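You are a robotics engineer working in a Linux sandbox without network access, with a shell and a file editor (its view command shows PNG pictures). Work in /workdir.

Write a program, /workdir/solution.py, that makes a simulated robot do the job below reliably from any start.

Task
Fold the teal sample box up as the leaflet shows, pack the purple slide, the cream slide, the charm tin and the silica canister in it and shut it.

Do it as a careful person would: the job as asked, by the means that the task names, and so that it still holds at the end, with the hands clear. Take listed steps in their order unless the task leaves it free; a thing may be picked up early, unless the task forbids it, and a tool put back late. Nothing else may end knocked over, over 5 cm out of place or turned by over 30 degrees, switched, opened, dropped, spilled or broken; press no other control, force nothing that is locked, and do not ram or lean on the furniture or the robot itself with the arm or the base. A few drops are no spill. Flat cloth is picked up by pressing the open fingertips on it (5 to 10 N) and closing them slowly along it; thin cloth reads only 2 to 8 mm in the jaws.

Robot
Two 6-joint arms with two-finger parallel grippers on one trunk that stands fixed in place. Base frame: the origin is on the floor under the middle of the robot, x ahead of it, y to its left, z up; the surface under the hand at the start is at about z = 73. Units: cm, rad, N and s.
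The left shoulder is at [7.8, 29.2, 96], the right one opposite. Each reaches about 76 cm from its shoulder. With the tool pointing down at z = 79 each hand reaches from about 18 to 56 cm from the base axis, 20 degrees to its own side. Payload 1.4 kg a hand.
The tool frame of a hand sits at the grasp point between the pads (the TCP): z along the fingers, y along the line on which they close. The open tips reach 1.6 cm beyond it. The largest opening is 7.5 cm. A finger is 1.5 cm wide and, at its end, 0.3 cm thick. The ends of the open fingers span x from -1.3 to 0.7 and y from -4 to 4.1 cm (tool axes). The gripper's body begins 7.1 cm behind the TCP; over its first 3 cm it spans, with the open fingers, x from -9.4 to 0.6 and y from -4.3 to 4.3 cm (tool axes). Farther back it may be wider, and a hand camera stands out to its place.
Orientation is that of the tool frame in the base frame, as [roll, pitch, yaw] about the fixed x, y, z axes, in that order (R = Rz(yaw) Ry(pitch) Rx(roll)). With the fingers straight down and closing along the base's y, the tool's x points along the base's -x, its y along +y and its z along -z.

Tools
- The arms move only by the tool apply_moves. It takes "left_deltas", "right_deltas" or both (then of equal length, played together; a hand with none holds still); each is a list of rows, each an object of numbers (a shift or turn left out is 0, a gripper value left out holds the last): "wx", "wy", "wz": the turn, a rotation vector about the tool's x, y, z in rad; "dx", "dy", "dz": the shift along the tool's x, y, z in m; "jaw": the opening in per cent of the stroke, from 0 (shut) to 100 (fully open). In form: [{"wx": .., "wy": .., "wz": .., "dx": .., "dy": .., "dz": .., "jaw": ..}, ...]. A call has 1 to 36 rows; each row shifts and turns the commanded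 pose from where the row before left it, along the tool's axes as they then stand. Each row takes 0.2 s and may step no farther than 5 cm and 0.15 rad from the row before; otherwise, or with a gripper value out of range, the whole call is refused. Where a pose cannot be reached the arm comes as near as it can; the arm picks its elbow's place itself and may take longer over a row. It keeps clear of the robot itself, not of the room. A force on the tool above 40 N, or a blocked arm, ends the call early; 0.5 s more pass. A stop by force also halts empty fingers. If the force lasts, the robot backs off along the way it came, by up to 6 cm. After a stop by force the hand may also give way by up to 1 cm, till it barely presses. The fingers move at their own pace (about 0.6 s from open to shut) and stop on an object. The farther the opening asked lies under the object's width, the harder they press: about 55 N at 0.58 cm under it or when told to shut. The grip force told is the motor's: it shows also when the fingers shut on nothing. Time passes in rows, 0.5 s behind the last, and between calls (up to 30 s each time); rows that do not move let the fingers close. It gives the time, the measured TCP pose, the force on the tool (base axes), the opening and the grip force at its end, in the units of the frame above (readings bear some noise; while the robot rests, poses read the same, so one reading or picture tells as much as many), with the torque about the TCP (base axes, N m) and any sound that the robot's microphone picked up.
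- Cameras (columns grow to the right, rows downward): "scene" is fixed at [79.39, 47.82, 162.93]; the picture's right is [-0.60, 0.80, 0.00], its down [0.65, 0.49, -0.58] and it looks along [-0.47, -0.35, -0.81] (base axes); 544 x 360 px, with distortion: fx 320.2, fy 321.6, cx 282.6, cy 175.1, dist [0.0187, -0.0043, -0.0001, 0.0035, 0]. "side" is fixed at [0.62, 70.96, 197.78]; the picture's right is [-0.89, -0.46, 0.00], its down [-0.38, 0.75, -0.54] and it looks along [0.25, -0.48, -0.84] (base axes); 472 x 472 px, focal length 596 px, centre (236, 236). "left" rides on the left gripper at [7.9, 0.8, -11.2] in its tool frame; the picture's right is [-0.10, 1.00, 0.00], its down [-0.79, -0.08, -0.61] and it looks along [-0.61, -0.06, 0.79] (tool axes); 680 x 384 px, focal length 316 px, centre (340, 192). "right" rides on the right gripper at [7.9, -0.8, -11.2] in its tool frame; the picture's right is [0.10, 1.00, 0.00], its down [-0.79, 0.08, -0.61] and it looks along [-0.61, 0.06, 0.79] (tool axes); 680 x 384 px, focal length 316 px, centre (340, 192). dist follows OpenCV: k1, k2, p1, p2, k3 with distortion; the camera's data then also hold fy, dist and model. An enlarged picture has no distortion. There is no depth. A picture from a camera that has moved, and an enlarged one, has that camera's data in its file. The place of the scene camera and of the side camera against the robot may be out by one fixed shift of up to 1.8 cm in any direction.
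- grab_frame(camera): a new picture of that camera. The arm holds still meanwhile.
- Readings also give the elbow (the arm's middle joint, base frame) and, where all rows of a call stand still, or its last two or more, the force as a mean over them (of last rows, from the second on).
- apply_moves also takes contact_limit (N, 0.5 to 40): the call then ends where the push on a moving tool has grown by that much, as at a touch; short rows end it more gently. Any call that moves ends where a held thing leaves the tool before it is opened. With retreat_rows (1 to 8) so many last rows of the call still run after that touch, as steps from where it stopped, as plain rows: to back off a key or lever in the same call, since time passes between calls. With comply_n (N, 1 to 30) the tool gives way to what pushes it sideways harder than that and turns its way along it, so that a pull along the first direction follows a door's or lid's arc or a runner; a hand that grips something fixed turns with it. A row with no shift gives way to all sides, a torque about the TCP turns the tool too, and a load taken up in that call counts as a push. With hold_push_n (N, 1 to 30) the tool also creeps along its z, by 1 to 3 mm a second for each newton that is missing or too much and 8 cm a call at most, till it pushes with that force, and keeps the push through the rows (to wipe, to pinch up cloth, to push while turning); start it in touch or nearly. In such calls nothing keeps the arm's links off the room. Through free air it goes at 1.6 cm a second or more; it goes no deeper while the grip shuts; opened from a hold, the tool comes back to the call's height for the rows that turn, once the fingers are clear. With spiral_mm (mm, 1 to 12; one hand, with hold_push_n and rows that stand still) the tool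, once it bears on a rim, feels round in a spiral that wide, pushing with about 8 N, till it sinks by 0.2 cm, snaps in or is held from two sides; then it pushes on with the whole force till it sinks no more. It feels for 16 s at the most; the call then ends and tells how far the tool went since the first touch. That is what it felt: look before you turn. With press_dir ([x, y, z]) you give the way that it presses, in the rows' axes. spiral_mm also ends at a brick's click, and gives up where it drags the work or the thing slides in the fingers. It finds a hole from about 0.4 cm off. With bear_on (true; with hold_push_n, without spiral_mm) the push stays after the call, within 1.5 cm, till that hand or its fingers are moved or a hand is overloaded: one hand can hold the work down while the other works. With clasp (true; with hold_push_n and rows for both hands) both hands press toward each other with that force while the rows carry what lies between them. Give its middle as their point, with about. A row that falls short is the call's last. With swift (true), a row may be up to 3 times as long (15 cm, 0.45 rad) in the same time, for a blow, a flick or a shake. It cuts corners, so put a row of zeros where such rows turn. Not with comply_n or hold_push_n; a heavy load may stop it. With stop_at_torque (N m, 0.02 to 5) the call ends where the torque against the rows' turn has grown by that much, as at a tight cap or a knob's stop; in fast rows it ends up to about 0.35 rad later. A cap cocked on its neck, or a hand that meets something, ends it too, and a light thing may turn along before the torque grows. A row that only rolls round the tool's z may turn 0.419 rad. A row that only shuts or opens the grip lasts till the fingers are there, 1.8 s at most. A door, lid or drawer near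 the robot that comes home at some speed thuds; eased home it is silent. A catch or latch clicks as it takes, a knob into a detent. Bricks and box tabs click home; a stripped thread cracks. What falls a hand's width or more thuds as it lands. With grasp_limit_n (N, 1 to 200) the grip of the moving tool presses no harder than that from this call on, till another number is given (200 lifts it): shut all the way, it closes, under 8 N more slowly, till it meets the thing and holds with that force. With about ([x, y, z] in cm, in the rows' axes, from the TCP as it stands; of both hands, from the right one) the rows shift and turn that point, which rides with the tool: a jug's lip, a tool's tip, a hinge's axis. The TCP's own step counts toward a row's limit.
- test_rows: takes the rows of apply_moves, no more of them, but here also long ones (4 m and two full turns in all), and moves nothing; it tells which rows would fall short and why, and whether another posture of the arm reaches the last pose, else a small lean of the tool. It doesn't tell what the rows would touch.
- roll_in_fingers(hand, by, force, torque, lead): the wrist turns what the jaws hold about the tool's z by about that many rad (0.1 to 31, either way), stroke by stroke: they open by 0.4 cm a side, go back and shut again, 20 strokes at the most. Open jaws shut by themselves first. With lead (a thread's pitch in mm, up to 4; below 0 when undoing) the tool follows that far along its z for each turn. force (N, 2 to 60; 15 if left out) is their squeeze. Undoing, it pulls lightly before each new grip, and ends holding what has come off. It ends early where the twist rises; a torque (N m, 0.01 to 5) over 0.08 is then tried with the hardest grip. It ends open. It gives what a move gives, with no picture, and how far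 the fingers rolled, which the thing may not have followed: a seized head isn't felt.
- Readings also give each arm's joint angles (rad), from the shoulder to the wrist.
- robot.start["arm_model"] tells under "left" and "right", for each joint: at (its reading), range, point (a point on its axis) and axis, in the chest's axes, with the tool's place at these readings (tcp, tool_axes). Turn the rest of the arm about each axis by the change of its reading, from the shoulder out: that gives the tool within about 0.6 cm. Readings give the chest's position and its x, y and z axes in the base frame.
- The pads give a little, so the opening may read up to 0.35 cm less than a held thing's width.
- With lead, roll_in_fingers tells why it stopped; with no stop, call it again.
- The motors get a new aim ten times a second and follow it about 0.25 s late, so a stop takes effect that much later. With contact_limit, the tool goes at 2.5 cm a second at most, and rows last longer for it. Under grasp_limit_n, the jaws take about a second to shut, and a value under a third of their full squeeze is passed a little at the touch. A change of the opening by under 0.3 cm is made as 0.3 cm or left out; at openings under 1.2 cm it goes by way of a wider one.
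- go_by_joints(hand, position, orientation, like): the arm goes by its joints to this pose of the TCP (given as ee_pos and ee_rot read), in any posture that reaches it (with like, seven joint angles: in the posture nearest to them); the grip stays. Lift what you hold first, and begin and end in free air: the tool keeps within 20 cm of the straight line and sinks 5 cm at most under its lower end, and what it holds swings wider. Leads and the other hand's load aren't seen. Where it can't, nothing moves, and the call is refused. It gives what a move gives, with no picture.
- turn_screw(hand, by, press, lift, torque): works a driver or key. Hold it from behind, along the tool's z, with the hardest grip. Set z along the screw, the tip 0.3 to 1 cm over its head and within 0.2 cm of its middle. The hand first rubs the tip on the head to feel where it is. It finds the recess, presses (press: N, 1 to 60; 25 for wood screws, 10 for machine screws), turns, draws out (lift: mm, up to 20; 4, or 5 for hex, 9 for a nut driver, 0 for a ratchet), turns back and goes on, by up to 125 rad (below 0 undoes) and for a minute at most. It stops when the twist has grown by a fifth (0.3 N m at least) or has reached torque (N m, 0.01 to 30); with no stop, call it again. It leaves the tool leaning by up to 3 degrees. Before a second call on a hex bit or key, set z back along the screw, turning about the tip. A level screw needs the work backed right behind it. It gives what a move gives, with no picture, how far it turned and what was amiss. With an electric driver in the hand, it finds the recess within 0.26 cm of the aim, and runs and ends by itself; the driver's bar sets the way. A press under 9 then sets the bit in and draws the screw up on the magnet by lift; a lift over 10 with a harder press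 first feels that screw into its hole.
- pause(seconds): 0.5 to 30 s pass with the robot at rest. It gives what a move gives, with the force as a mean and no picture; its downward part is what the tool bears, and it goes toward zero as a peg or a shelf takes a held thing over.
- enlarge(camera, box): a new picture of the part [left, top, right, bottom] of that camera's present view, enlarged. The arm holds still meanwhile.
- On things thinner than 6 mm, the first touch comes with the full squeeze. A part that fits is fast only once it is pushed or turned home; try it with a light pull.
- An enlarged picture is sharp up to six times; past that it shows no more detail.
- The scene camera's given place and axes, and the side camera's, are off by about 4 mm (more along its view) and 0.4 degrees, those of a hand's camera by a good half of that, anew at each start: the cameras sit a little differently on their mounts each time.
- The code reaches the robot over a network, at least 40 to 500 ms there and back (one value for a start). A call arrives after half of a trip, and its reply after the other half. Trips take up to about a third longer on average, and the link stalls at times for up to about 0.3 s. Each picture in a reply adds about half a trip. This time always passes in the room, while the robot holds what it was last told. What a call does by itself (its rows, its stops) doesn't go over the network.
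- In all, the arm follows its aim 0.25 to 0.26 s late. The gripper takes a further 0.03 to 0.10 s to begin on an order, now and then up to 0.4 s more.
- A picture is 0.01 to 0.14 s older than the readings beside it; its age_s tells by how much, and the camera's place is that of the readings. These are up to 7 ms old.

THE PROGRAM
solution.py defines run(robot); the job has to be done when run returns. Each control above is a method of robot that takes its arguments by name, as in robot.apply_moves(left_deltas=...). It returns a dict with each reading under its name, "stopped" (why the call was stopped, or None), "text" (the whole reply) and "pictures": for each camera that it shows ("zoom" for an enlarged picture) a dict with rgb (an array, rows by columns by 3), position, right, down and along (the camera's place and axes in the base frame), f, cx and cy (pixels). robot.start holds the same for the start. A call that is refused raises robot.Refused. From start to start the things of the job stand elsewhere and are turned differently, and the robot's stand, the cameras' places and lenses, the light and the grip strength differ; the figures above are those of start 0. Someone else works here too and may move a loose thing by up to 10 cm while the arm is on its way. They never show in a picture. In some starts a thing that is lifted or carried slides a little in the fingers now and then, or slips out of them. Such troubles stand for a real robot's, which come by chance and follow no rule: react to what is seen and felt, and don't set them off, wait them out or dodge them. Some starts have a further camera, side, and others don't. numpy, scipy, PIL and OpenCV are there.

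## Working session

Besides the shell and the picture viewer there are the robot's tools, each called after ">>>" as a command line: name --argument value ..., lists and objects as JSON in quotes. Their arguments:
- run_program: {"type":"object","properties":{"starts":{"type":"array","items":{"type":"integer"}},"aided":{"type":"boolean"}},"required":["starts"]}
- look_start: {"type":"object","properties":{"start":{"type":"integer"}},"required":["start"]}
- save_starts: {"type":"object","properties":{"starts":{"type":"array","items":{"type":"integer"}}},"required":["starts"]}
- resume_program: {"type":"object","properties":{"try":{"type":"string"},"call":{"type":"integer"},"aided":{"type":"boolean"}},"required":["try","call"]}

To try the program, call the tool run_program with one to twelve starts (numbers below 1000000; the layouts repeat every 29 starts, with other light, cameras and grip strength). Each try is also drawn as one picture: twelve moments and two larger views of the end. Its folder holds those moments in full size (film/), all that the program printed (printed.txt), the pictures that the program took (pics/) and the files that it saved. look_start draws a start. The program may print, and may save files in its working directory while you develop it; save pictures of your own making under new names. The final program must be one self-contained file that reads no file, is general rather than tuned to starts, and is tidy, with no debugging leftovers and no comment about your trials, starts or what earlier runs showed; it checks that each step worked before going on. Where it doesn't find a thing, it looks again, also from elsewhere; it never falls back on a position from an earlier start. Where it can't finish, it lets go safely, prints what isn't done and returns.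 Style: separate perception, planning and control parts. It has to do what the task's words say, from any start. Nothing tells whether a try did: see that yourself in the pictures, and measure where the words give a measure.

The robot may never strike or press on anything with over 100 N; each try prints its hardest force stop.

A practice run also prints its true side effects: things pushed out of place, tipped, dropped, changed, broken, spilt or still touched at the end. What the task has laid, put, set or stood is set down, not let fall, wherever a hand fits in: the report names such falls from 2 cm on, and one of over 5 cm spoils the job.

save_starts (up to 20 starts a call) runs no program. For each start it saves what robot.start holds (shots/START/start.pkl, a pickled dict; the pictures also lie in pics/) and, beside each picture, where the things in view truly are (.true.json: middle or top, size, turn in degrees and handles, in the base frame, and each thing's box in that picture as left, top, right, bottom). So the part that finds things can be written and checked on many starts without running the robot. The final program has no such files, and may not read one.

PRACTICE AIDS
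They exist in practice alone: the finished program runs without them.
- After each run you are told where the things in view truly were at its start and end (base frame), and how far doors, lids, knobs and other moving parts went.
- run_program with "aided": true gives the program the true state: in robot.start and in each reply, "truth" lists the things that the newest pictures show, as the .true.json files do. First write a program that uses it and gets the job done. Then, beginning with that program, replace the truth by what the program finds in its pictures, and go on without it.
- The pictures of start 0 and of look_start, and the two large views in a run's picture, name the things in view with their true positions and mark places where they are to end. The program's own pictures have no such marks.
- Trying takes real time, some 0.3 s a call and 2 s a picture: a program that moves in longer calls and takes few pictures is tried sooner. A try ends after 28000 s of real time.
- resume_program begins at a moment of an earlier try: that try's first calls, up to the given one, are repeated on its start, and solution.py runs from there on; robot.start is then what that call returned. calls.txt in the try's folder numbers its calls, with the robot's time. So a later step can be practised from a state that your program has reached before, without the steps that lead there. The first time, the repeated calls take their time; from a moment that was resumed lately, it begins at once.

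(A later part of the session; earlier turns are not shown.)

>>> run_program --starts '[4]' --aided true

```text
start 4: the program ran to its end; ended at 568 s after 239 calls; force stops 0; side effects: none; picture: runs/085_start4/film.png
truly, at the start (base frame, cm): teal sample box middle [41.2, 5.8, 73.1], turned -179.0 degrees; purple slide middle [29.1, 44.7, 75.2], turned -108.0 degrees; teal sample box inside top [41.2, 5.6, 73.3], turned -179.0 degrees; cream slide middle [52.5, 45.4, 75.2], turned 34.0 degrees; charm tin middle [26.9, -25.5, 74.1], turned 13.0 degrees; silica canister middle [43.0, -36.8, 74.5], turned 57.0 degrees; teal sample box inner wall middle [41.0, 22.9, 73.1], turned to -0.0 degrees (shut 90.0, open 0.0); teal sample box right front ear middle [27.5, 15.8, 73.1], turned to -0.0 degrees (shut 90.0, open 0.0); teal sample box wall top middle [41.0, 19.7, 73.1], turned to -0.0 degrees (shut 90.0, open 0.0); teal sample box front wall middle [41.1, 16.4, 73.1], turned to -0.0 degrees (shut 90.0, open 0.0); teal sample box right side middle [27.6, 5.6, 73.1], turned to 0.0 degrees (shut 90.0, open 0.0); teal sample box right back ear middle [27.8, -4.7, 73.1], turned to 0.0 degrees (shut 90.0, open 0.0); teal sample box right lid wing middle [29.1, -15.5, 73.1], turned to 0.0 degrees (shut 90.0, open 0.0); teal sample box left front ear middle [54.7, 16.2, 73.1], turned to -0.0 degrees (shut 90.0, open 0.0); teal sample box back wall middle [41.4, -4.8, 73.1], turned to -0.0 degrees (shut 90.0, open 0.0); teal sample box lid middle [41.5, -14.9, 73.1], turned to -0.0 degrees (shut 90.0, open 0.0)
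truly, at the end (base frame, cm): teal sample box middle [43.3, 4.9, 73.1], turned 175.0 degrees; purple slide middle [29.1, 44.7, 75.2], turned -108.0 degrees; teal sample box inside top [43.2, 4.7, 73.3], turned 175.0 degrees; cream slide middle [52.5, 45.4, 75.2], turned 34.0 degrees; charm tin middle [27.1, -33.0, 74.1], turned 13.0 degrees; silica canister middle [43.0, -36.8, 74.5], turned 57.0 degrees; teal sample box lid flap middle [40.4, -25.4, 73.2], turned to 0.0 degrees (shut 90.0, open 0.0); teal sample box right front ear middle [30.8, 14.8, 76.0], turned to -60.1 degrees (shut 90.0, open 0.0); teal sample box inner wall middle [44.9, 21.9, 73.2], turned to 0.1 degrees (shut 90.0, open 0.0); teal sample box wall top middle [44.6, 18.7, 73.2], turned to -0.1 degrees (shut 90.0, open 0.0); teal sample box right lid wing middle [28.9, -15.0, 73.2], turned to 0.1 degrees (shut 90.0, open 0.0); teal sample box lid middle [41.3, -15.8, 73.1], turned to -0.0 degrees (shut 90.0, open 0.0); teal sample box front wall middle [44.3, 15.4, 73.2], turned to 0.1 degrees (shut 90.0, open 0.0); teal sample box right side middle [32.5, 5.9, 76.1], turned to 86.8 degrees (shut 90.0, open 0.0); teal sample box left front ear middle [55.6, 14.0, 76.1], turned to -10.6 degrees (shut 90.0, open 0.0); teal sample box left lid wing middle [53.7, -17.3, 73.2], turned to 0.2 degrees (shut 90.0, open 0.0)
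truly, parts that move: teal sample box inner wall turns from 90 (shut) to 0 (open) degrees: -0 at the start, -0 to 0.1 on the way, 0.1 at the end; teal sample box right front ear turns from 90 (shut) to 0 (open) degrees: -0 at the start, -138.9 to -0 on the way, -60.1 at the end; teal sample box wall top turns from 90 (shut) to 0 (open) degrees: -0 at the start, -0.1 to 0.7 on the way, -0.1 at the end; teal sample box front wall turns from 90 (shut) to 0 (open) degrees: -0 at the start, -0.1 to 1.1 on the way, 0.1 at the end; teal sample box right side turns from 90 (shut) to 0 (open) degrees: 0 at the start, 0 to 144.5 on the way, 86.8 at the end; teal sample box right back ear turns from 90 (shut) to 0 (open) degrees: 0 at the start, -29.4 to 0.1 on the way, -23 at the end; teal sample box right lid wing turns from 90 (shut) to 0 (open) degrees: 0 at the start, 0 to 0.1 on the way, 0.1 at the end; teal sample box left front ear turns from 90 (shut) to 0 (open) degrees: -0 at the start, -24 to 1.2 on the way, -10.6 at the end
0 c70 [17.9 -45.8 0.5]
1 c87 char>table
2 c184 s+=16 s+=91x2 s-=15 s-=87
FAIL the ears 234 the box cannot be made out box fe+=-1 [43.3 4.9 175.0] s+=87 s-=86 fe+=-60 fe-=-11 be+=-23 be-=-11?
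```

```bash
cd /workdir && cat tmp/mockall.txt | sed -E 's/inner front tabs flap flap back/F/; s/ END.*//; s/mock [0-9]+ rows [0-9]+//' | cut -c1-300
```

```text
0: [17.0 -57.2 -0.5] purp>table box [-1.8] s+ s+ s- s- fe+ be+ fe- be- s+ s- inner front s+ s- front tabs w+ w+ w- w- flap flap back purp crea char sili lid lid  65s 
1: [23.5 -56.2 -0.5] purp>table box s+ s+ s- s- fe+ be+ fe- be- s+ s- inner front s+ s- front tabs w+ w+ w- w- flap flap back purp crea char sili lid lid  62s 
2: [20.5 -60.2 -0.5] purp>table crea>table box s+ s+ s- s- fe+ be+ fe- be- s+ s- inner front s+ s- front tabs w+ w+ w- w- flap flap back purp crea char sili lid lid  69s 
3: [19.5 -62.8 0.5] purp>table crea>table box s- s- s+ s+ fe+ be+ fe- be- s+ s- inner front s+ s- front tabs w- w- w+ w+ flap flap back purp [-1.2] crea char sili lid lid  70s 
4: [18.6 -44.7 -0.5] char>table s+ s+ s- s- fe+ be+ fe- be- s+ s- inner front s+ s- front tabs w+ w+ w- w- flap flap back purp crea char sili lid lid  65s 
5: [22.3 -67.9 -1.0] purp>table crea>table box s+ s+ s- s- fe+ be+ fe- be- s+ s- inner front s+ s- front tabs w+ w+ w- w- flap flap back FAIL packing the purple slide 500 the purple slide cannot be moved purp (no way) purp>table purp>table purp>table purp>table purp>table [44.2 -2.7 166.0]   63s 
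6: [27.6 -48.2 -0.5] purp>table sili>table box s+ s+ s- s- fe+ be+ fe- be- s+ s- inner front s+ s- front tabs w+ w+ w- w- flap flap back purp crea [-2.8] char sili lid lid  67s 
7: [33.2 -45.6 -1.0] crea>table box s+ box s+ s- [-1.4] s- fe+ be+ fe- be- s+ s- inner front s+ s- front tabs box w+ box w+ w- w- flap flap back purp [-1.8] crea char sili lid lid  56s 
8: [27.5 -60.3 0.5] purp>table box s+ s+ s- s- fe+ be+ fe- be- s+ s- inner front s+ s- front tabs w+ w+ w- w- flap flap back purp crea [-3.0] char sili lid lid  56s 
9: [27.6 -49.0 -1.0] purp>table char>table sili>table box s+ s+ s- s- fe+ be+ fe- be- s+ s- inner front s+ s- front tabs w+ w+ w- w- flap flap back purp crea char sili lid lid  80s 
10: [26.3 -46.7 -1.5] char>table box s+ s+ s- s- fe+ be+ fe- be- s+ s- inner front s+ s- front tabs w+ w+ w- w- flap flap back purp crea [-3.1] char sili lid lid  64s 
11: [31.3 -46.3 -1.5] char>table [-1.2] box s+ box s+ s- [-1.4] s- fe+ be+ fe- be- s+ s- inner front s+ s- front tabs box w+ box w+ w- w- flap flap back purp FAIL packing the cream slide 476 a hand cannot get there crea (no way) crea>table (no way) [49.9 10.1 158.0]   64s 
12: [5.0 -85.0 0.0] FAIL making room 25 a hand cannot get there purp>table crea>table (no way) [43.2 -16.0 -164.0]   8s 
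13: [18.0 -51.5 0.0] crea>table char>table box s+ s+ s- s- fe+ be+ fe- be- s+ s- inner front s+ s- front tabs w+ w+ w- w- flap flap back purp crea char sili lid lid  68s 
14: [26.5 -49.0 0.0] box s+ s+ s- s- fe+ be+ fe- be- s+ s- inner front s+ s- front tabs w+ w+ w- w- flap flap back purp crea [-2.5] char sili lid lid  50s 
15: [21.5 -54.9 -1.0] purp>table box s+ s+ s- s- fe+ be+ fe- be- s+ s- inner front s+ s- front tabs w+ w+ w- w- flap flap back purp crea char sili lid lid  54s 
16: [27.5 -61.7 -0.5] purp>table crea>table [-1.5] box s+ s+ s- s- fe+ be+ fe- be- s+ s- inner front s+ s- front tabs w+ w+ w- w- flap flap back purp crea [-1.9] char sili lid lid  58s 
17: [29.3 -48.8 1.5] char>table sili>table box s+ s+ s- s- fe+ be+ fe- be- s+ s- inner front s+ s- front tabs w+ w+ w- w- flap flap back purp crea [-1.8] char sili lid lid  76s 
18: [24.1 -66.3 0.5] purp>table crea>table box s- s- s+ s+ fe+ be+ fe- be- s+ s- inner front s+ s- front tabs w- w- w+ w+ flap flap back purp crea char sili lid lid  61s 
19: [30.5 -52.8 -8.0] purp>table char>table sili>table box s+ box s+ s- [-1.4] s- fe+ be+ fe- be- s+ s- inner front s+ s- front tabs box w+ box w+ w- w- flap flap back purp crea [-1.9] char sili lid lid  83s 
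20: [27.5 -58.3 0.5] purp>table box s+ s+ s- s- fe+ be+ fe- be- s+ s- inner front s+ s- front tabs w+ w+ w- w- flap flap back purp crea [-2.8] char sili lid lid  67s 
21: [24.5 -55.2 -0.5] FAIL making room 79 the cream slide cannot be moved purp>table crea>table crea>table crea>table crea>table crea>table [45.3 -2.4 -175.0]   12s 
22: [18.2 -45.3 -1.0] char>table box s- s- s+ s+ fe+ be+ fe- be- s+ s- inner front s+ s- front tabs w- w- w+ w+ flap flap back purp crea char sili lid lid  67s 
23: [29.1 -64.2 0.5] purp>table box s+ s+ s- s- fe+ be+ fe- be- s+ s- inner front s+ s- front tabs w+ w+ w- w- flap flap back purp crea char sili [-1.6] lid lid  59s 
24: [26.4 -66.2 -0.5] purp>table box s+ s+ s- s- fe+ be+ fe- be- s+ s- inner front s+ s- front tabs w+ w+ w- w- flap flap back purp crea [-3.3] char sili lid lid  60s 
25: [16.8 -47.0 -1.5] FAIL making room 62 the cream slide cannot be moved crea>table crea>table crea>table crea>table crea>table [34.9 12.7 -159.0]   9s 
26: [23.6 -53.9 -1.0] purp>table box s+ s+ s- s- fe+ be+ fe- be- s+ s- inner front s+ s- front tabs w+ w+ w- w- flap flap back purp crea [-1.3] char sili lid lid  60s 
27: [29.0 -62.2 0.5] purp>table box s+ s+ s- s- fe+ be+ fe- be- s+ s- inner front s+ s- front tabs w+ w+ w- w- flap flap back purp crea char sili lid lid  56s 
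28: [29.0 -57.0 1.0] char>table box s+ s+ s- s- fe+ be+ fe- be- s+ s- inner front s+ s- front tabs w+ w+ w- w- flap flap back FAIL packing the purple slide 425 a hand cannot get there purp (no way) purp>table (no way) [49.2 5.8 162.0]   62s 
```

```bash
cd /workdir && ls && wc -l src/*.py
```

```text
__pycache__
dev
mk.sh
pics
runs
shots
solution.py
src
start0
tmp
   413 src/a_geometry.py
   550 src/b_perception.py
   718 src/c_planning.py
   144 src/d_control.py
   262 src/e_worker.py
   200 src/f_task.py
  2287 total
```

```bash
cd /workdir && cat src/f_task.py
```

```text
# ======================================================================================================
# The task
# ======================================================================================================

TRIES = 4
PIN_SPOTS = list(itertools.product((-4, 0, 4), (-17, -11, -5, 5, 11, 17)))


class Job(Worker):
    """The leaflet's steps. Each is repeated till a look shows that it has worked."""

    def repeat(self, what, done, move, expected, *watched):
        for _ in range(TRIES):
            if done(self.box.angles):
                return
            try:
                move()
            except Stopped:
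                self.withdraw()
            self.inspect(expected, *watched)
        if not done(self.box.angles):
            raise Unfinished(what)

    def bring(self, near_edge=False):
        """Slides the box to where it can be worked on, unless it lies there."""
        goal = station(self.box, self.table, near_edge)

        def there(_):
            x, y, yaw = place_of(self.box.place) - goal
            return abs(x) < 1.5 and abs(y) < 3 and abs(wrapped(yaw)) < 5

        with contextlib.suppress(Unfinished):
            self.repeat("the box cannot be slid into reach", there, lambda: self.drag(goal), {})

    def is_near(self, name):
        return self.box.direction(EX)[0] * PANELS[name].hinge[0] < 0

    def near_first(self, kind):
        return sorted((kind + "+", kind + "-"), key=self.is_near, reverse=True)

    def move_sample(self, name, places, done, into_box=False):
        for _ in range(TRIES + 1):
            sample = self.find(name)
            if done(sample):
                return
            try:
                self.carry(sample, places(sample), into_box)
            except Stopped:
                self.withdraw()
        if not done(self.find(name)):
            raise Unfinished(f"the {name} cannot be moved")

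    def put_aside(self, name, room):
        """Sets a sample down within easy reach, where it has this room."""
        sample = self.find(name)
        others = np.vstack([self.table.obstacles, self.box.cloud()]
                           + [known.cloud() for known in self.samples.values() if known is not sample])
        places = resting_places(self.belief, sample, self.table, others, room)
        self.move_sample(name, lambda _: places, lambda seen: seen.distance(sample) > 2.5 and any(
            np.linalg.norm(seen.place[:2] - place[:2]) < 2.5 for _, place in places))

    def make_room(self):
        room = work_zone(self.box, [station(self.box, self.table, near_edge) for near_edge in (True, False)])
        for name in list(self.samples):
            if room(self.samples[name]) < 0:
                self.put_aside(name, room)

    def lift(self, name, places, bent=None):
        """Raises a flat panel's free edge far enough for a finger to get under it."""
        bent = bent or [name]
        self.repeat(f"the {name} cannot be raised", lambda now: sum(now[crease] for crease in bent) > 6,
                    lambda: self.make(lifting_strokes(self.box, name, places)), dict.fromkeys(bent, 10 / len(bent)), name)

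    def fold_sides(self):
        for side in self.near_first("side"):
            self.bring(self.is_near(side))
            self.lift(side, (-5, 0, 5))
            self.bring()
            self.repeat(f"the {side} wall does not stand", lambda now: now[side] > 86,
                        lambda: self.make_held(sweeping_strokes(self.box, side, (-4, 0, 4), 139, 1.2, (10, 18, 25, 31)), PIN_SPOTS),
                        {side: 87} | dict.fromkeys(children(side), -10), side)

    def right_sides(self):
        for side in ("side+", "side-"):
            with contextlib.suppress(Unfinished):
                self.repeat("", lambda now: now[side] > 85,
                            lambda: self.make_held(righting_strokes(self.box, side), PIN_SPOTS), {side: 88}, side)

    def fold_ears(self):
        for ear in (name for name in CREASES if "ear" in name):
            side = PANELS[ear].parent
            self.bring()
            self.repeat(f"the {ear} does not stay in", lambda now: now[ear] > 87,
                        lambda: self.make_held(ear_strokes(self.box, ear, 174), PIN_SPOTS), {ear: 93, side: 85}, ear, side)
        self.right_sides()

    def fold_front(self):
        spots = [(x, y) for x, y in PIN_SPOTS if y > 0]
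        self.bring()
        self.lift("inner", (-2, 0, 2), FRONT)
        self.repeat("the front wall does not rise", lambda now: now["front"] > 28, lambda: self.make_held(
            sweeping_strokes(self.box, "front", (-1, 0, 1), 92, 4.2, outermost="inner", tilts=(55, 50, 45)), spots),
            {"front": 44, "top": 11, "inner": 3, "side+": 84, "side-": 84}, "front", "side+", "side-")
        self.right_sides()
        self.arms.clicks = 0
        self.repeat("the inner wall does not stay rolled in", lambda now: now["front"] > 82 and now["top"] + now["inner"] > 160,
                    lambda: self.make_held(rolling_strokes(self.box, (-1, 0, 1)), spots),
                    {"front": 89, "top": 72, "inner": 107}, "front")
        places = itertools.cycle((0, 4, -4))
        self.repeat("the tabs do not click home", lambda _: self.arms.clicks >= 2,
                    lambda: self.make(seating_strokes(self.box, next(places))), {})
        with contextlib.suppress(Stopped):
            self.make(pressing_strokes(self.box, -7.0, RIM + 0.3, 15, (*FRONT, "base")))
        self.belief.expect({"front": 90, "top": 84, "inner": 96}, 1)

    def fold_lid(self):
        spots = list(itertools.product((-5, 0, 5), (11, 16, 21)))
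        for wing in self.near_first("wing"):
            self.bring(self.is_near(wing))
            self.lift(wing, (-1, 0, 1))
            self.bring()
            self.repeat(f"the {wing} does not stand", lambda now: now[wing] > 89,
                        lambda: self.make_held(sweeping_strokes(self.box, wing, (-1, 0, 1), 172, 1.4), spots), {wing: 94}, wing)
        self.bring()
        self.lift("flap", (-3, 0, 3))
        floor = list(itertools.product((-4, 0, 4), (-4, -2, 0)))
        self.repeat("the flap does not stay bent", lambda now: now["flap"] > 36,
                    lambda: self.make_held(sweeping_strokes(self.box, "flap", (-3, 0, 3), 92, 1.4), floor, 12), {"flap": 47}, "flap")
        self.bring()
        self.repeat("the back wall does not rise", lambda now: now["back"] > 24,
                    lambda: self.make_held(raising_strokes(self.box), floor, 12), {"back": 35, "lid": 4, "flap": 49}, "back")

    def pack(self, name):
        def packed(sample):
            return is_packed(self.box, sample)

        for last in (False, True):
            try:
                return self.move_sample(name, lambda sample: slot_places(self.box, sample), packed, True)
            except Unreachable:
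                if last:
                    raise
                self.put_aside(name, lambda sample: sample.room(self.box.cloud()) - 6)

    def tuck(self):
        """One hand pushes the lid half way over and then backs the wall; the other guides the flap in."""
        stroke, hold = self.choose_held(shutting_strokes(self.box), lambda hand: rim_holding_strokes(self.box, hand))
        pusher, tucker = stroke.hand, hold.hand
        pinning = self.begin(hold)
        self.arms.follow(tucker, pinning)
        pushing = self.begin(stroke)
        self.arms.follow(pusher, pushing)
        self.arms.follow(tucker, pinning[-2::-1])
        self.belief.expect({"back": 90}, 1.5)
        self.belief.expect({"lid": 55, "flap": self.box.angles["flap"]}, 4)

        tucks = ranked(self.belief, tucking_strokes(self.box, tucker), self.obstacles)
        tucks = [tuck for tuck in tucks if self.arms.allows({tucker: self.path([tuck], 30, False)})][:1]
        if not tucks:
            raise Unreachable("the flap cannot be reached")
        above = tucks[0].aims[0]
        self.go(tucker, replace(above, pose=shifted(above.pose, 10 * self.box.direction(-EY))))
        self.arms.follow(tucker, [replace(above, wait=2)])
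        self.look(tucker)
        tucking = min(tucking_strokes(self.box, tucker), key=lambda tuck: np.dot(gap(tuck.aims[0].pose, above.pose), (1, 20))).aims
        going, backing = backing_aims(self.box, pushing[-1], tucking[3:])
        self.arms.follow(tucker, tucking[:3])
        self.arms.follow(pusher, going)
        self.arms.pass_through({tucker: tucking[3:], pusher: backing})
        self.arms.follow(pusher, [raised(backing[-1], 8)])

    def shut(self):
        self.samples.clear()
        self.repeat("the flap is not tucked in", lambda now: now["back"] + now["lid"] > 162, self.tuck,
                    {"back": 87, "lid": 81, "flap": 93}, "lid")
        self.repeat("the lid is not down", lambda now: now["back"] + now["lid"] > 177, lambda: self.make(
            pressing_strokes(self.box, -3, self.box.point(0, 24, 0, "lid")[2] - TABLE, 10, (*LID, *FRONT))),
            {"back": 88, "lid": 93}, "lid")

    def steps(self):
        return [("finding the things", self.survey), ("making room", self.make_room),
                ("the side walls", self.fold_sides), ("the ears", self.fold_ears), ("the front wall", self.fold_front),
                ("the lid", self.fold_lid), *((f"packing the {s.name}", partial(self.pack, s.name)) for s in SAMPLES),
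                ("shutting the box", self.shut)]


def run(robot):
    job = Job(robot)
    steps = job.steps()
    try:
        while steps:
            steps[0][1]()
            steps.pop(0)
        job.park(*HANDS)
        print("The box is folded, packed and shut.")
    except (Unfinished, Stopped) as trouble:
        job.withdraw()
        print(f"Stopped: {trouble}. Not done: {', '.join(name for name, _ in steps)}.")
```

```bash
cd /workdir && cat src/a_geometry.py
```

```text
"""Folds the teal sample box, packs the four samples into it and shuts it.

Parts: geometry (frames, the box, the arms), perception, planning, control and the task itself.
Lengths are in cm, forces in N; angles are in degrees except for joint angles and rotation vectors.
"""
import contextlib
import copy
import itertools
import math
import re
from dataclasses import dataclass, replace
from functools import cached_property, partial

import cv2
import numpy as np
from scipy.spatial import cKDTree
from scipy.spatial.transform import Rotation

HANDS = ("left", "right")
TABLE = 73.0
EX, EY, EZ = np.eye(3)


class Unfinished(Exception):
    """A step could not be brought to its end."""


def other(hand):
    return HANDS[1 - HANDS.index(hand)]


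# ======================================================================================================
# Geometry: frames
# ======================================================================================================

def unit(v):
    v = np.asarray(v, float)
    return v / np.linalg.norm(v, axis=-1, keepdims=True)


def sin(degrees):
    return np.sin(np.radians(degrees))


def cos(degrees):
    return np.cos(np.radians(degrees))


def wrapped(degrees):
    return (degrees + 180) % 360 - 180


def turned(vector):
    """Rotation matrix of a rotation vector."""
    return cv2.Rodrigues(np.array(vector, float))[0]


def turn_vector(R):
    return Rotation.from_matrix(R).as_rotvec()


def rotation(axis, degrees):
    return turned(unit(axis) * math.radians(degrees))


def pose(position=(0, 0, 0), R=np.eye(3)):
    T = np.eye(4)
    T[:3, :3], T[:3, 3] = R, position
    return T


def inverse(T):
    return pose(-T[:3, :3].T @ T[:3, 3], T[:3, :3].T)


def moved(T, points):
    return np.asarray(points, float) @ T[:3, :3].T + T[:3, 3]


def swung(point, axis, degrees):
    """The motion that turns things about a line."""
    R = rotation(axis, degrees)
    return pose(point - R @ point, R)


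def shifted(T, by):
    return pose(T[:3, 3] + by, T[:3, :3])


def between(A, B, share):
    turn = turn_vector(A[:3, :3].T @ B[:3, :3])
    return pose(A[:3, 3] + (B[:3, 3] - A[:3, 3]) * share, A[:3, :3] @ turned(turn * share))


def gap(A, B):
    """Distance and angle (rad) between two poses."""
    return np.linalg.norm(B[:3, 3] - A[:3, 3]), np.linalg.norm(turn_vector(A[:3, :3].T @ B[:3, :3]))


def flat_pose(x, y, yaw):
    return pose((x, y, TABLE), rotation(EZ, yaw))


def heading(v):
    return math.degrees(math.atan2(v[1], v[0]))


def place_of(T):
    """The x, y and yaw of a level pose."""
    return np.array([*T[:2, 3], heading(T[:, 0])])


def toward(degrees):
    return np.array([cos(degrees), sin(degrees), 0.0])


def tool_axes(z, x):
    """Orientation with the fingers along z and the camera's side as near to x as can be."""
    z = unit(z)
    x = unit(x - z * (z @ x))
    return np.stack([x, np.cross(z, x), z], 1)


def tool_pose(point, R, at):
    """Pose of the tool whose own point `at` lies on `point`."""
    return pose(point - R @ at, R)


# ======================================================================================================
# Geometry: the box. Its frame lies under the middle of the base, x along the front wall, y to the lid.
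# ======================================================================================================

CARD = 0.25
RIM = 6.15
HALF_LENGTH, HALF_WIDTH = 10.65, 7.65


@dataclass
class Panel:
    """A panel of the flat blank; it folds up about `axis` through `hinge`, which lie on its parent."""
    parent: str
    hinge: tuple
    axis: tuple
    outline: np.ndarray


def blank_panels():
    def symmetric(*half):
        return np.array([*half, *((-x, y) for x, y in reversed(half))])

    def mirrored(points, sx, sy=1):
        return (np.array(points) * (sx, sy))[::sx * sy]

    panels = {
        "base": Panel("", (0, 0), (0, 0), symmetric((10.65, -7.65), (10.65, 7.65))),
        "front": Panel("base", (0, -7.65), (-1, 0), symmetric((10.75, -13.575), (10.75, -8.2), (10.65, -7.65))),
        "top": Panel("front", (0, -13.575), (-1, 0), symmetric((10.38, -14.225), (10.38, -13.575))),
        "inner": Panel("top", (0, -14.225), (-1, 0), symmetric(
            (4.15, -19.83), (4.35, -20.1), (7.35, -20.1), (7.55, -19.83), (10.08, -19.83), (10.38, -14.225))),
        "back": Panel("base", (0, 7.65), (1, 0), symmetric((10.65, 7.65), (10.65, 13.575))),
        "lid": Panel("back", (0, 13.575), (1, 0), symmetric((10.21, 13.575), (10.21, 27.87))),
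        "flap": Panel("lid", (0, 27.87), (1, 0), symmetric((9.7, 27.87), (8.45, 32.87))),
    }
    side = [(10.65, -7.33), (16.56, -7.33), (16.56, 7.33), (10.65, 7.33)]
    ear = [(10.93, 7.33), (16.38, 7.33), (16.38, 11.3), (15.38, 13.27), (10.93, 13.27)]
    wing = [(10.21, 14.25), (11.2, 14.45), (12.2, 15.1), (13.2, 16.25), (14.2, 17.8), (15.22, 19.8),
            (15.22, 25.2), (10.21, 27.2)]
    for s, sign in ((1, "+"), (-1, "-")):
        panels["side" + sign] = Panel("base", (10.65 * s, 0), (0, -s), mirrored(side, s))
        panels["front ear" + sign] = Panel("side" + sign, (13.65 * s, -7.33), (-1, 0), mirrored(ear, s, -1))
        panels["back ear" + sign] = Panel("side" + sign, (13.65 * s, 7.33), (1, 0), mirrored(ear, s))
        panels["wing" + sign] = Panel("lid", (10.21 * s, 22.0), (0, -s), mirrored(wing, s))
    return panels


PANELS = blank_panels()
CREASES = [name for name in PANELS if name != "base"]


def creases_under(name):
    """The creases that move a panel, its own first."""
    return [] if name == "base" else [name] + creases_under(PANELS[name].parent)


def edge_samples(outline, step):
    """Points along a polygon, and the direction of the edge at each."""
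    points, directions = [], []
    for a, b in zip(outline, np.roll(outline, -1, 0)):
        count = int(np.linalg.norm(b - a) / step)
        points += [a + (b - a) * (i + 0.5) / count for i in range(count)]
        directions += [unit(b - a)] * count
    return np.array(points), np.array(directions)


def surface_samples(outline):
    low, high = outline.min(0), outline.max(0)
    grid = itertools.product(np.arange(low[0] + 1, high[0], 1.8), np.arange(low[1] + 1, high[1], 1.8))
    contour = outline.astype(np.float32)
    inside = [p for p in grid if cv2.pointPolygonTest(contour, p, False) > 0]
    return np.vstack([outline, edge_samples(outline, 0.8)[0], np.reshape(inside, (-1, 2))])


def lifted(points, z):
    return np.c_[points, np.full(len(points), z)]


SURFACES = {name: lifted(surface_samples(panel.outline), CARD / 2) for name, panel in PANELS.items()}


class Box:
    """The box at one moment: where it lies and how far each crease is folded."""

    def __init__(self, place, angles=None):
        self.place = place
        self.angles = {name: 0.0 for name in CREASES} | (angles or {})
        self.frames = {"base": place}
        for name in CREASES:
            panel = PANELS[name]
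            fold = swung(np.array([*panel.hinge, CARD / 2]), (*panel.axis, 0), self.angles[name])
            self.frames[name] = self.frames[panel.parent] @ fold

    def folded(self, angles):
        return Box(self.place, self.angles | angles)

    def at(self, place):
        """The same shape at another place (x, y, yaw)."""
        box = copy.copy(self)
        box.place = flat_pose(*place)
        box.frames = {name: box.place @ inverse(self.place) @ frame for name, frame in self.frames.items()}
        return box

    def point(self, x, y, z=0.0, on="base"):
        return moved(self.frames[on], (x, y, z))

    def direction(self, v, on="base"):
        return self.frames[on][:3, :3] @ v

    def crease(self, name):
        """A point on a crease and its axis."""
        panel = PANELS[name]
        return self.point(*panel.hinge, CARD / 2, panel.parent), self.direction((*panel.axis, 0), panel.parent)

    def fold_axes(self, name):
        """A point on a crease, its axis, the way the unfolded panel points, and the parent's inner normal."""
        point, axis = self.crease(name)
        up = self.direction(EZ, PANELS[name].parent)
        return point, axis, np.cross(up, axis), up

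    def cloud(self, without=()):
        return np.vstack([moved(self.frames[name], SURFACES[name]) for name in PANELS if name not in without])


# ======================================================================================================
# Geometry: the samples, each made of convex parts. A slide's toe points along its y.
# ======================================================================================================

def sole(*stations):
    """A piece of a slide's sole, from its (y, left edge, right edge) at some stations."""
    return np.array([(x, y, z) for y, *edges in stations for x in edges for z in (0.2, 1.5)])


def disc(radius, z):
    return np.array([(radius * cos(angle), radius * sin(angle), z) for angle in range(0, 360, 20)])


SLIDE = [sole((-6.7, -0.4, 0.4), (-6.3, -1.35, 1.3), (-5.5, -1.8, 1.8), (-4.2, -1.95, 1.9), (-2, -1.85, 1.95)),
         sole((-2, -1.85, 1.95), (0, -2.0, 2.15), (2, -2.35, 2.55)),
         sole((2, -2.35, 2.55), (4.2, -2.3, 2.5), (5.5, -1.9, 2.0), (6.3, -1.3, 1.2), (6.7, -0.2, 0.2)),
         np.array([(half * cos(angle), y, 1.5 + rise * sin(angle))
                   for y, half, rise in ((-1.15, 2.2, 2.8), (3.7, 2.5, 1.1)) for angle in range(0, 181, 30)])]
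TIN, CANISTER = ([np.vstack([disc(radius, 0), disc(radius, height)])] for radius, height in ((1.75, 2.2), (1.2, 3.0)))


@dataclass
class Sample:
    name: str
    parts: list
    radius: float  # round its spine
    slot: tuple  # its place in the box: toward the robot, and toward the lid
    place: np.ndarray = None  # x, y, yaw

    @property
    def is_slide(self):
        return self.parts is SLIDE

    def at(self, place):
        return replace(self, place=np.array(place, float))

    def spine(self):
        return moved(flat_pose(*self.place), np.outer(np.linspace(-4.3, 4.3, 5) * self.is_slide, EY))

    def room(self, points):
        """Its least distance from points, seen from above."""
        return np.linalg.norm(self.spine()[:, None, :2] - points[:, :2], axis=-1).min(initial=99) - self.radius

    def distance(self, sample):
        return np.linalg.norm(self.place[:2] - sample.place[:2])

    def cloud(self):
        points = np.vstack(self.parts)
        return moved(flat_pose(*self.place), np.vstack([points, points * (0.5, 0.8, 1)]))


SAMPLES = [Sample("purple slide", SLIDE, 2.4, (-2.3, -2.1)), Sample("cream slide", SLIDE, 2.4, (-2.3, 4.0)),
           Sample("charm tin", TIN, 1.75, (7.3, -2.0)), Sample("silica canister", CANISTER, 1.2, (7.5, 3.0))]


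# ======================================================================================================
# Geometry: the arms
# ======================================================================================================

FINGER_TIP = 1.6
FULL_OPENING = 7.5
MOTOR_GIVE = 1 / np.array([80, 80, 80, 10, 10, 10])  # rad per N m, seen in the readings
LINK_GIVE = np.radians([0, 0.05, 0.1, 0.6, 0.6, 0.3])  # rad per N m, hidden from the readings


def about(axis, angles):
    """Rotation matrices about the x, y or z axis (0, 1, 2) for an array of angles (rad)."""
    R = np.zeros(np.shape(angles) + (3, 3))
    i, j = (axis + 1) % 3, (axis + 2) % 3
    R[..., axis, axis] = 1
    R[..., i, i] = R[..., j, j] = np.cos(angles)
    R[..., j, i] = np.sin(angles)
    R[..., i, j] = -np.sin(angles)
    return R


class Kinematics:
    """An arm in closed form: a swivel, three pitch joints in one plane, a wrist yaw and a roll.

    Joint values count from the stretched, level arm. All methods take arrays of joints or poses too.
    """

    def __init__(self, start, hand):
        model = start["arm_model"][hand]
        used = [i for i, (low, high) in enumerate(model["range"]) if high > low]
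        chest = pose(start["chest position"], np.array(start["chest axes"]).T)
        points = moved(chest, np.array(model["point"])[used])
        axes = unit(np.array(model["axis"])[used] @ chest[:3, :3].T)
        tool = chest @ pose(model["tcp"], Rotation.from_matrix(np.array(model["tool_axes"]).T).as_matrix())

        wrist = points[5] + axes[5] * ((points[4] - points[5]) @ axes[5])
        self.foot = points[0] * (1, 1, 0)
        swivel = math.radians(heading(wrist - self.foot))
        plane = (np.array([*points[1:4], wrist]) - self.foot) @ about(2, swivel)
        self.shoulder = plane[0] * (1, 0, 1)
        links = np.diff(plane, axis=0)
        self.lengths = np.hypot(links[:, 0], links[:, 2])
        pitches = np.arctan2(-links[:, 2], links[:, 0])
        R = about(2, swivel) @ about(1, pitches[2])
        fingers = tool[:3, 2] @ R
        yaw = math.atan2(fingers[1], fingers[0])
        self.flange = inverse(pose(wrist, R @ about(2, yaw))) @ tool

        joints = np.array([swivel, *np.diff(pitches, prepend=0), yaw, 0])
        signs = np.sign((self.chain(joints)[2] * axes).sum(1))
        travel = np.array(model["range"])[used] - np.array(model["at"])[used, None]
        self.low, self.high = np.sort(joints[:, None] + signs[:, None] * travel, axis=1).T

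    def chain(self, q):
        """The tool's pose, a point on each joint's axis, and the axes."""
        swivel = about(2, q[..., 0])
        points = [self.foot + 0 * swivel[..., 0], self.foot + swivel @ self.shoulder]
        for length, pitch in zip(self.lengths, np.moveaxis(np.cumsum(q[..., 1:4], -1), -1, 0)):
            link = swivel @ about(1, pitch)
            points.append(points[-1] + length * link[..., 0])
        T = np.zeros(q.shape[:-1] + (4, 4))
        T[..., :3, :3] = link @ about(2, q[..., 4]) @ about(0, q[..., 5])
        T[..., :3, 3], T[..., 3, 3] = points[-1], 1
        axes = [swivel[..., 2], *[swivel[..., 1]] * 3, link[..., 2], T[..., :3, 0]]
        return T @ self.flange, np.stack(points + points[-1:], -2), np.stack(axes, -2)

    def tool(self, q):
        return self.chain(q)[0]

    def solve(self, T):
        """Joints for a pose, and the margin (rad) to the nearest limit: below zero it is out of reach."""
        T = T @ inverse(self.flange)
        wrist = T[..., :3, 3] - self.foot
        swivel = np.arctan2(wrist[..., 1], wrist[..., 0])
        R = about(2, -swivel) @ T[..., :3, :3]
        pitch = np.arctan2(-R[..., 2, 0], R[..., 0, 0])
        yaw = np.arcsin(np.clip(R[..., 1, 0], -1, 1))
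        rest = about(2, -yaw) @ about(1, -pitch) @ R
        roll = np.arctan2(rest[..., 2, 1], rest[..., 1, 1])
        upper, fore, hand = self.lengths
        out = np.hypot(wrist[..., 0], wrist[..., 1]) - self.shoulder[0] - hand * np.cos(pitch)
        up = wrist[..., 2] - self.shoulder[2] + hand * np.sin(pitch)
        span = np.hypot(out, up)
        elbow = np.arccos(np.clip((span ** 2 - upper ** 2 - fore ** 2) / (2 * upper * fore), -1, 1))
        shoulder = np.arctan2(-up, out) - np.arctan2(fore * np.sin(elbow), upper + fore * np.cos(elbow))
        q = np.stack([swivel, shoulder, elbow, pitch - shoulder - elbow, yaw, roll], -1)
        middle = (self.low + self.high) / 2
        q = (q - middle + np.pi) % (2 * np.pi) - np.pi + middle
        margin = np.minimum(q - self.low, self.high - q).min(-1)
        return q, np.minimum(margin, (upper + fore - 0.5 - span) / 8)

    def jacobian(self, q, point):
        """Motion of a point that rides on the tool (3 rows) and turn of the tool (3 rows), per joint."""
        _, points, axes = self.chain(q)
        return np.vstack([np.cross(axes, point - points).T, axes.T])

    def torques(self, q, at, force):
        """Joint torques (N m) of a force at a point given in the tool's frame."""
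        T, points, axes = self.chain(q)
        point = (T[..., :3, :3] @ np.asarray(at, float)[..., None])[..., 0] + T[..., :3, 3]
        moments = np.cross(point[..., None, :] - points, np.asarray(force, float)[..., None, :])
        return (moments * axes).sum(-1) / 100

    def sag(self, q):
        """How far the gripper's weight bends the links."""
        return LINK_GIVE * self.torques(q, (-4.4, 0, -10), -9 * EZ)
```

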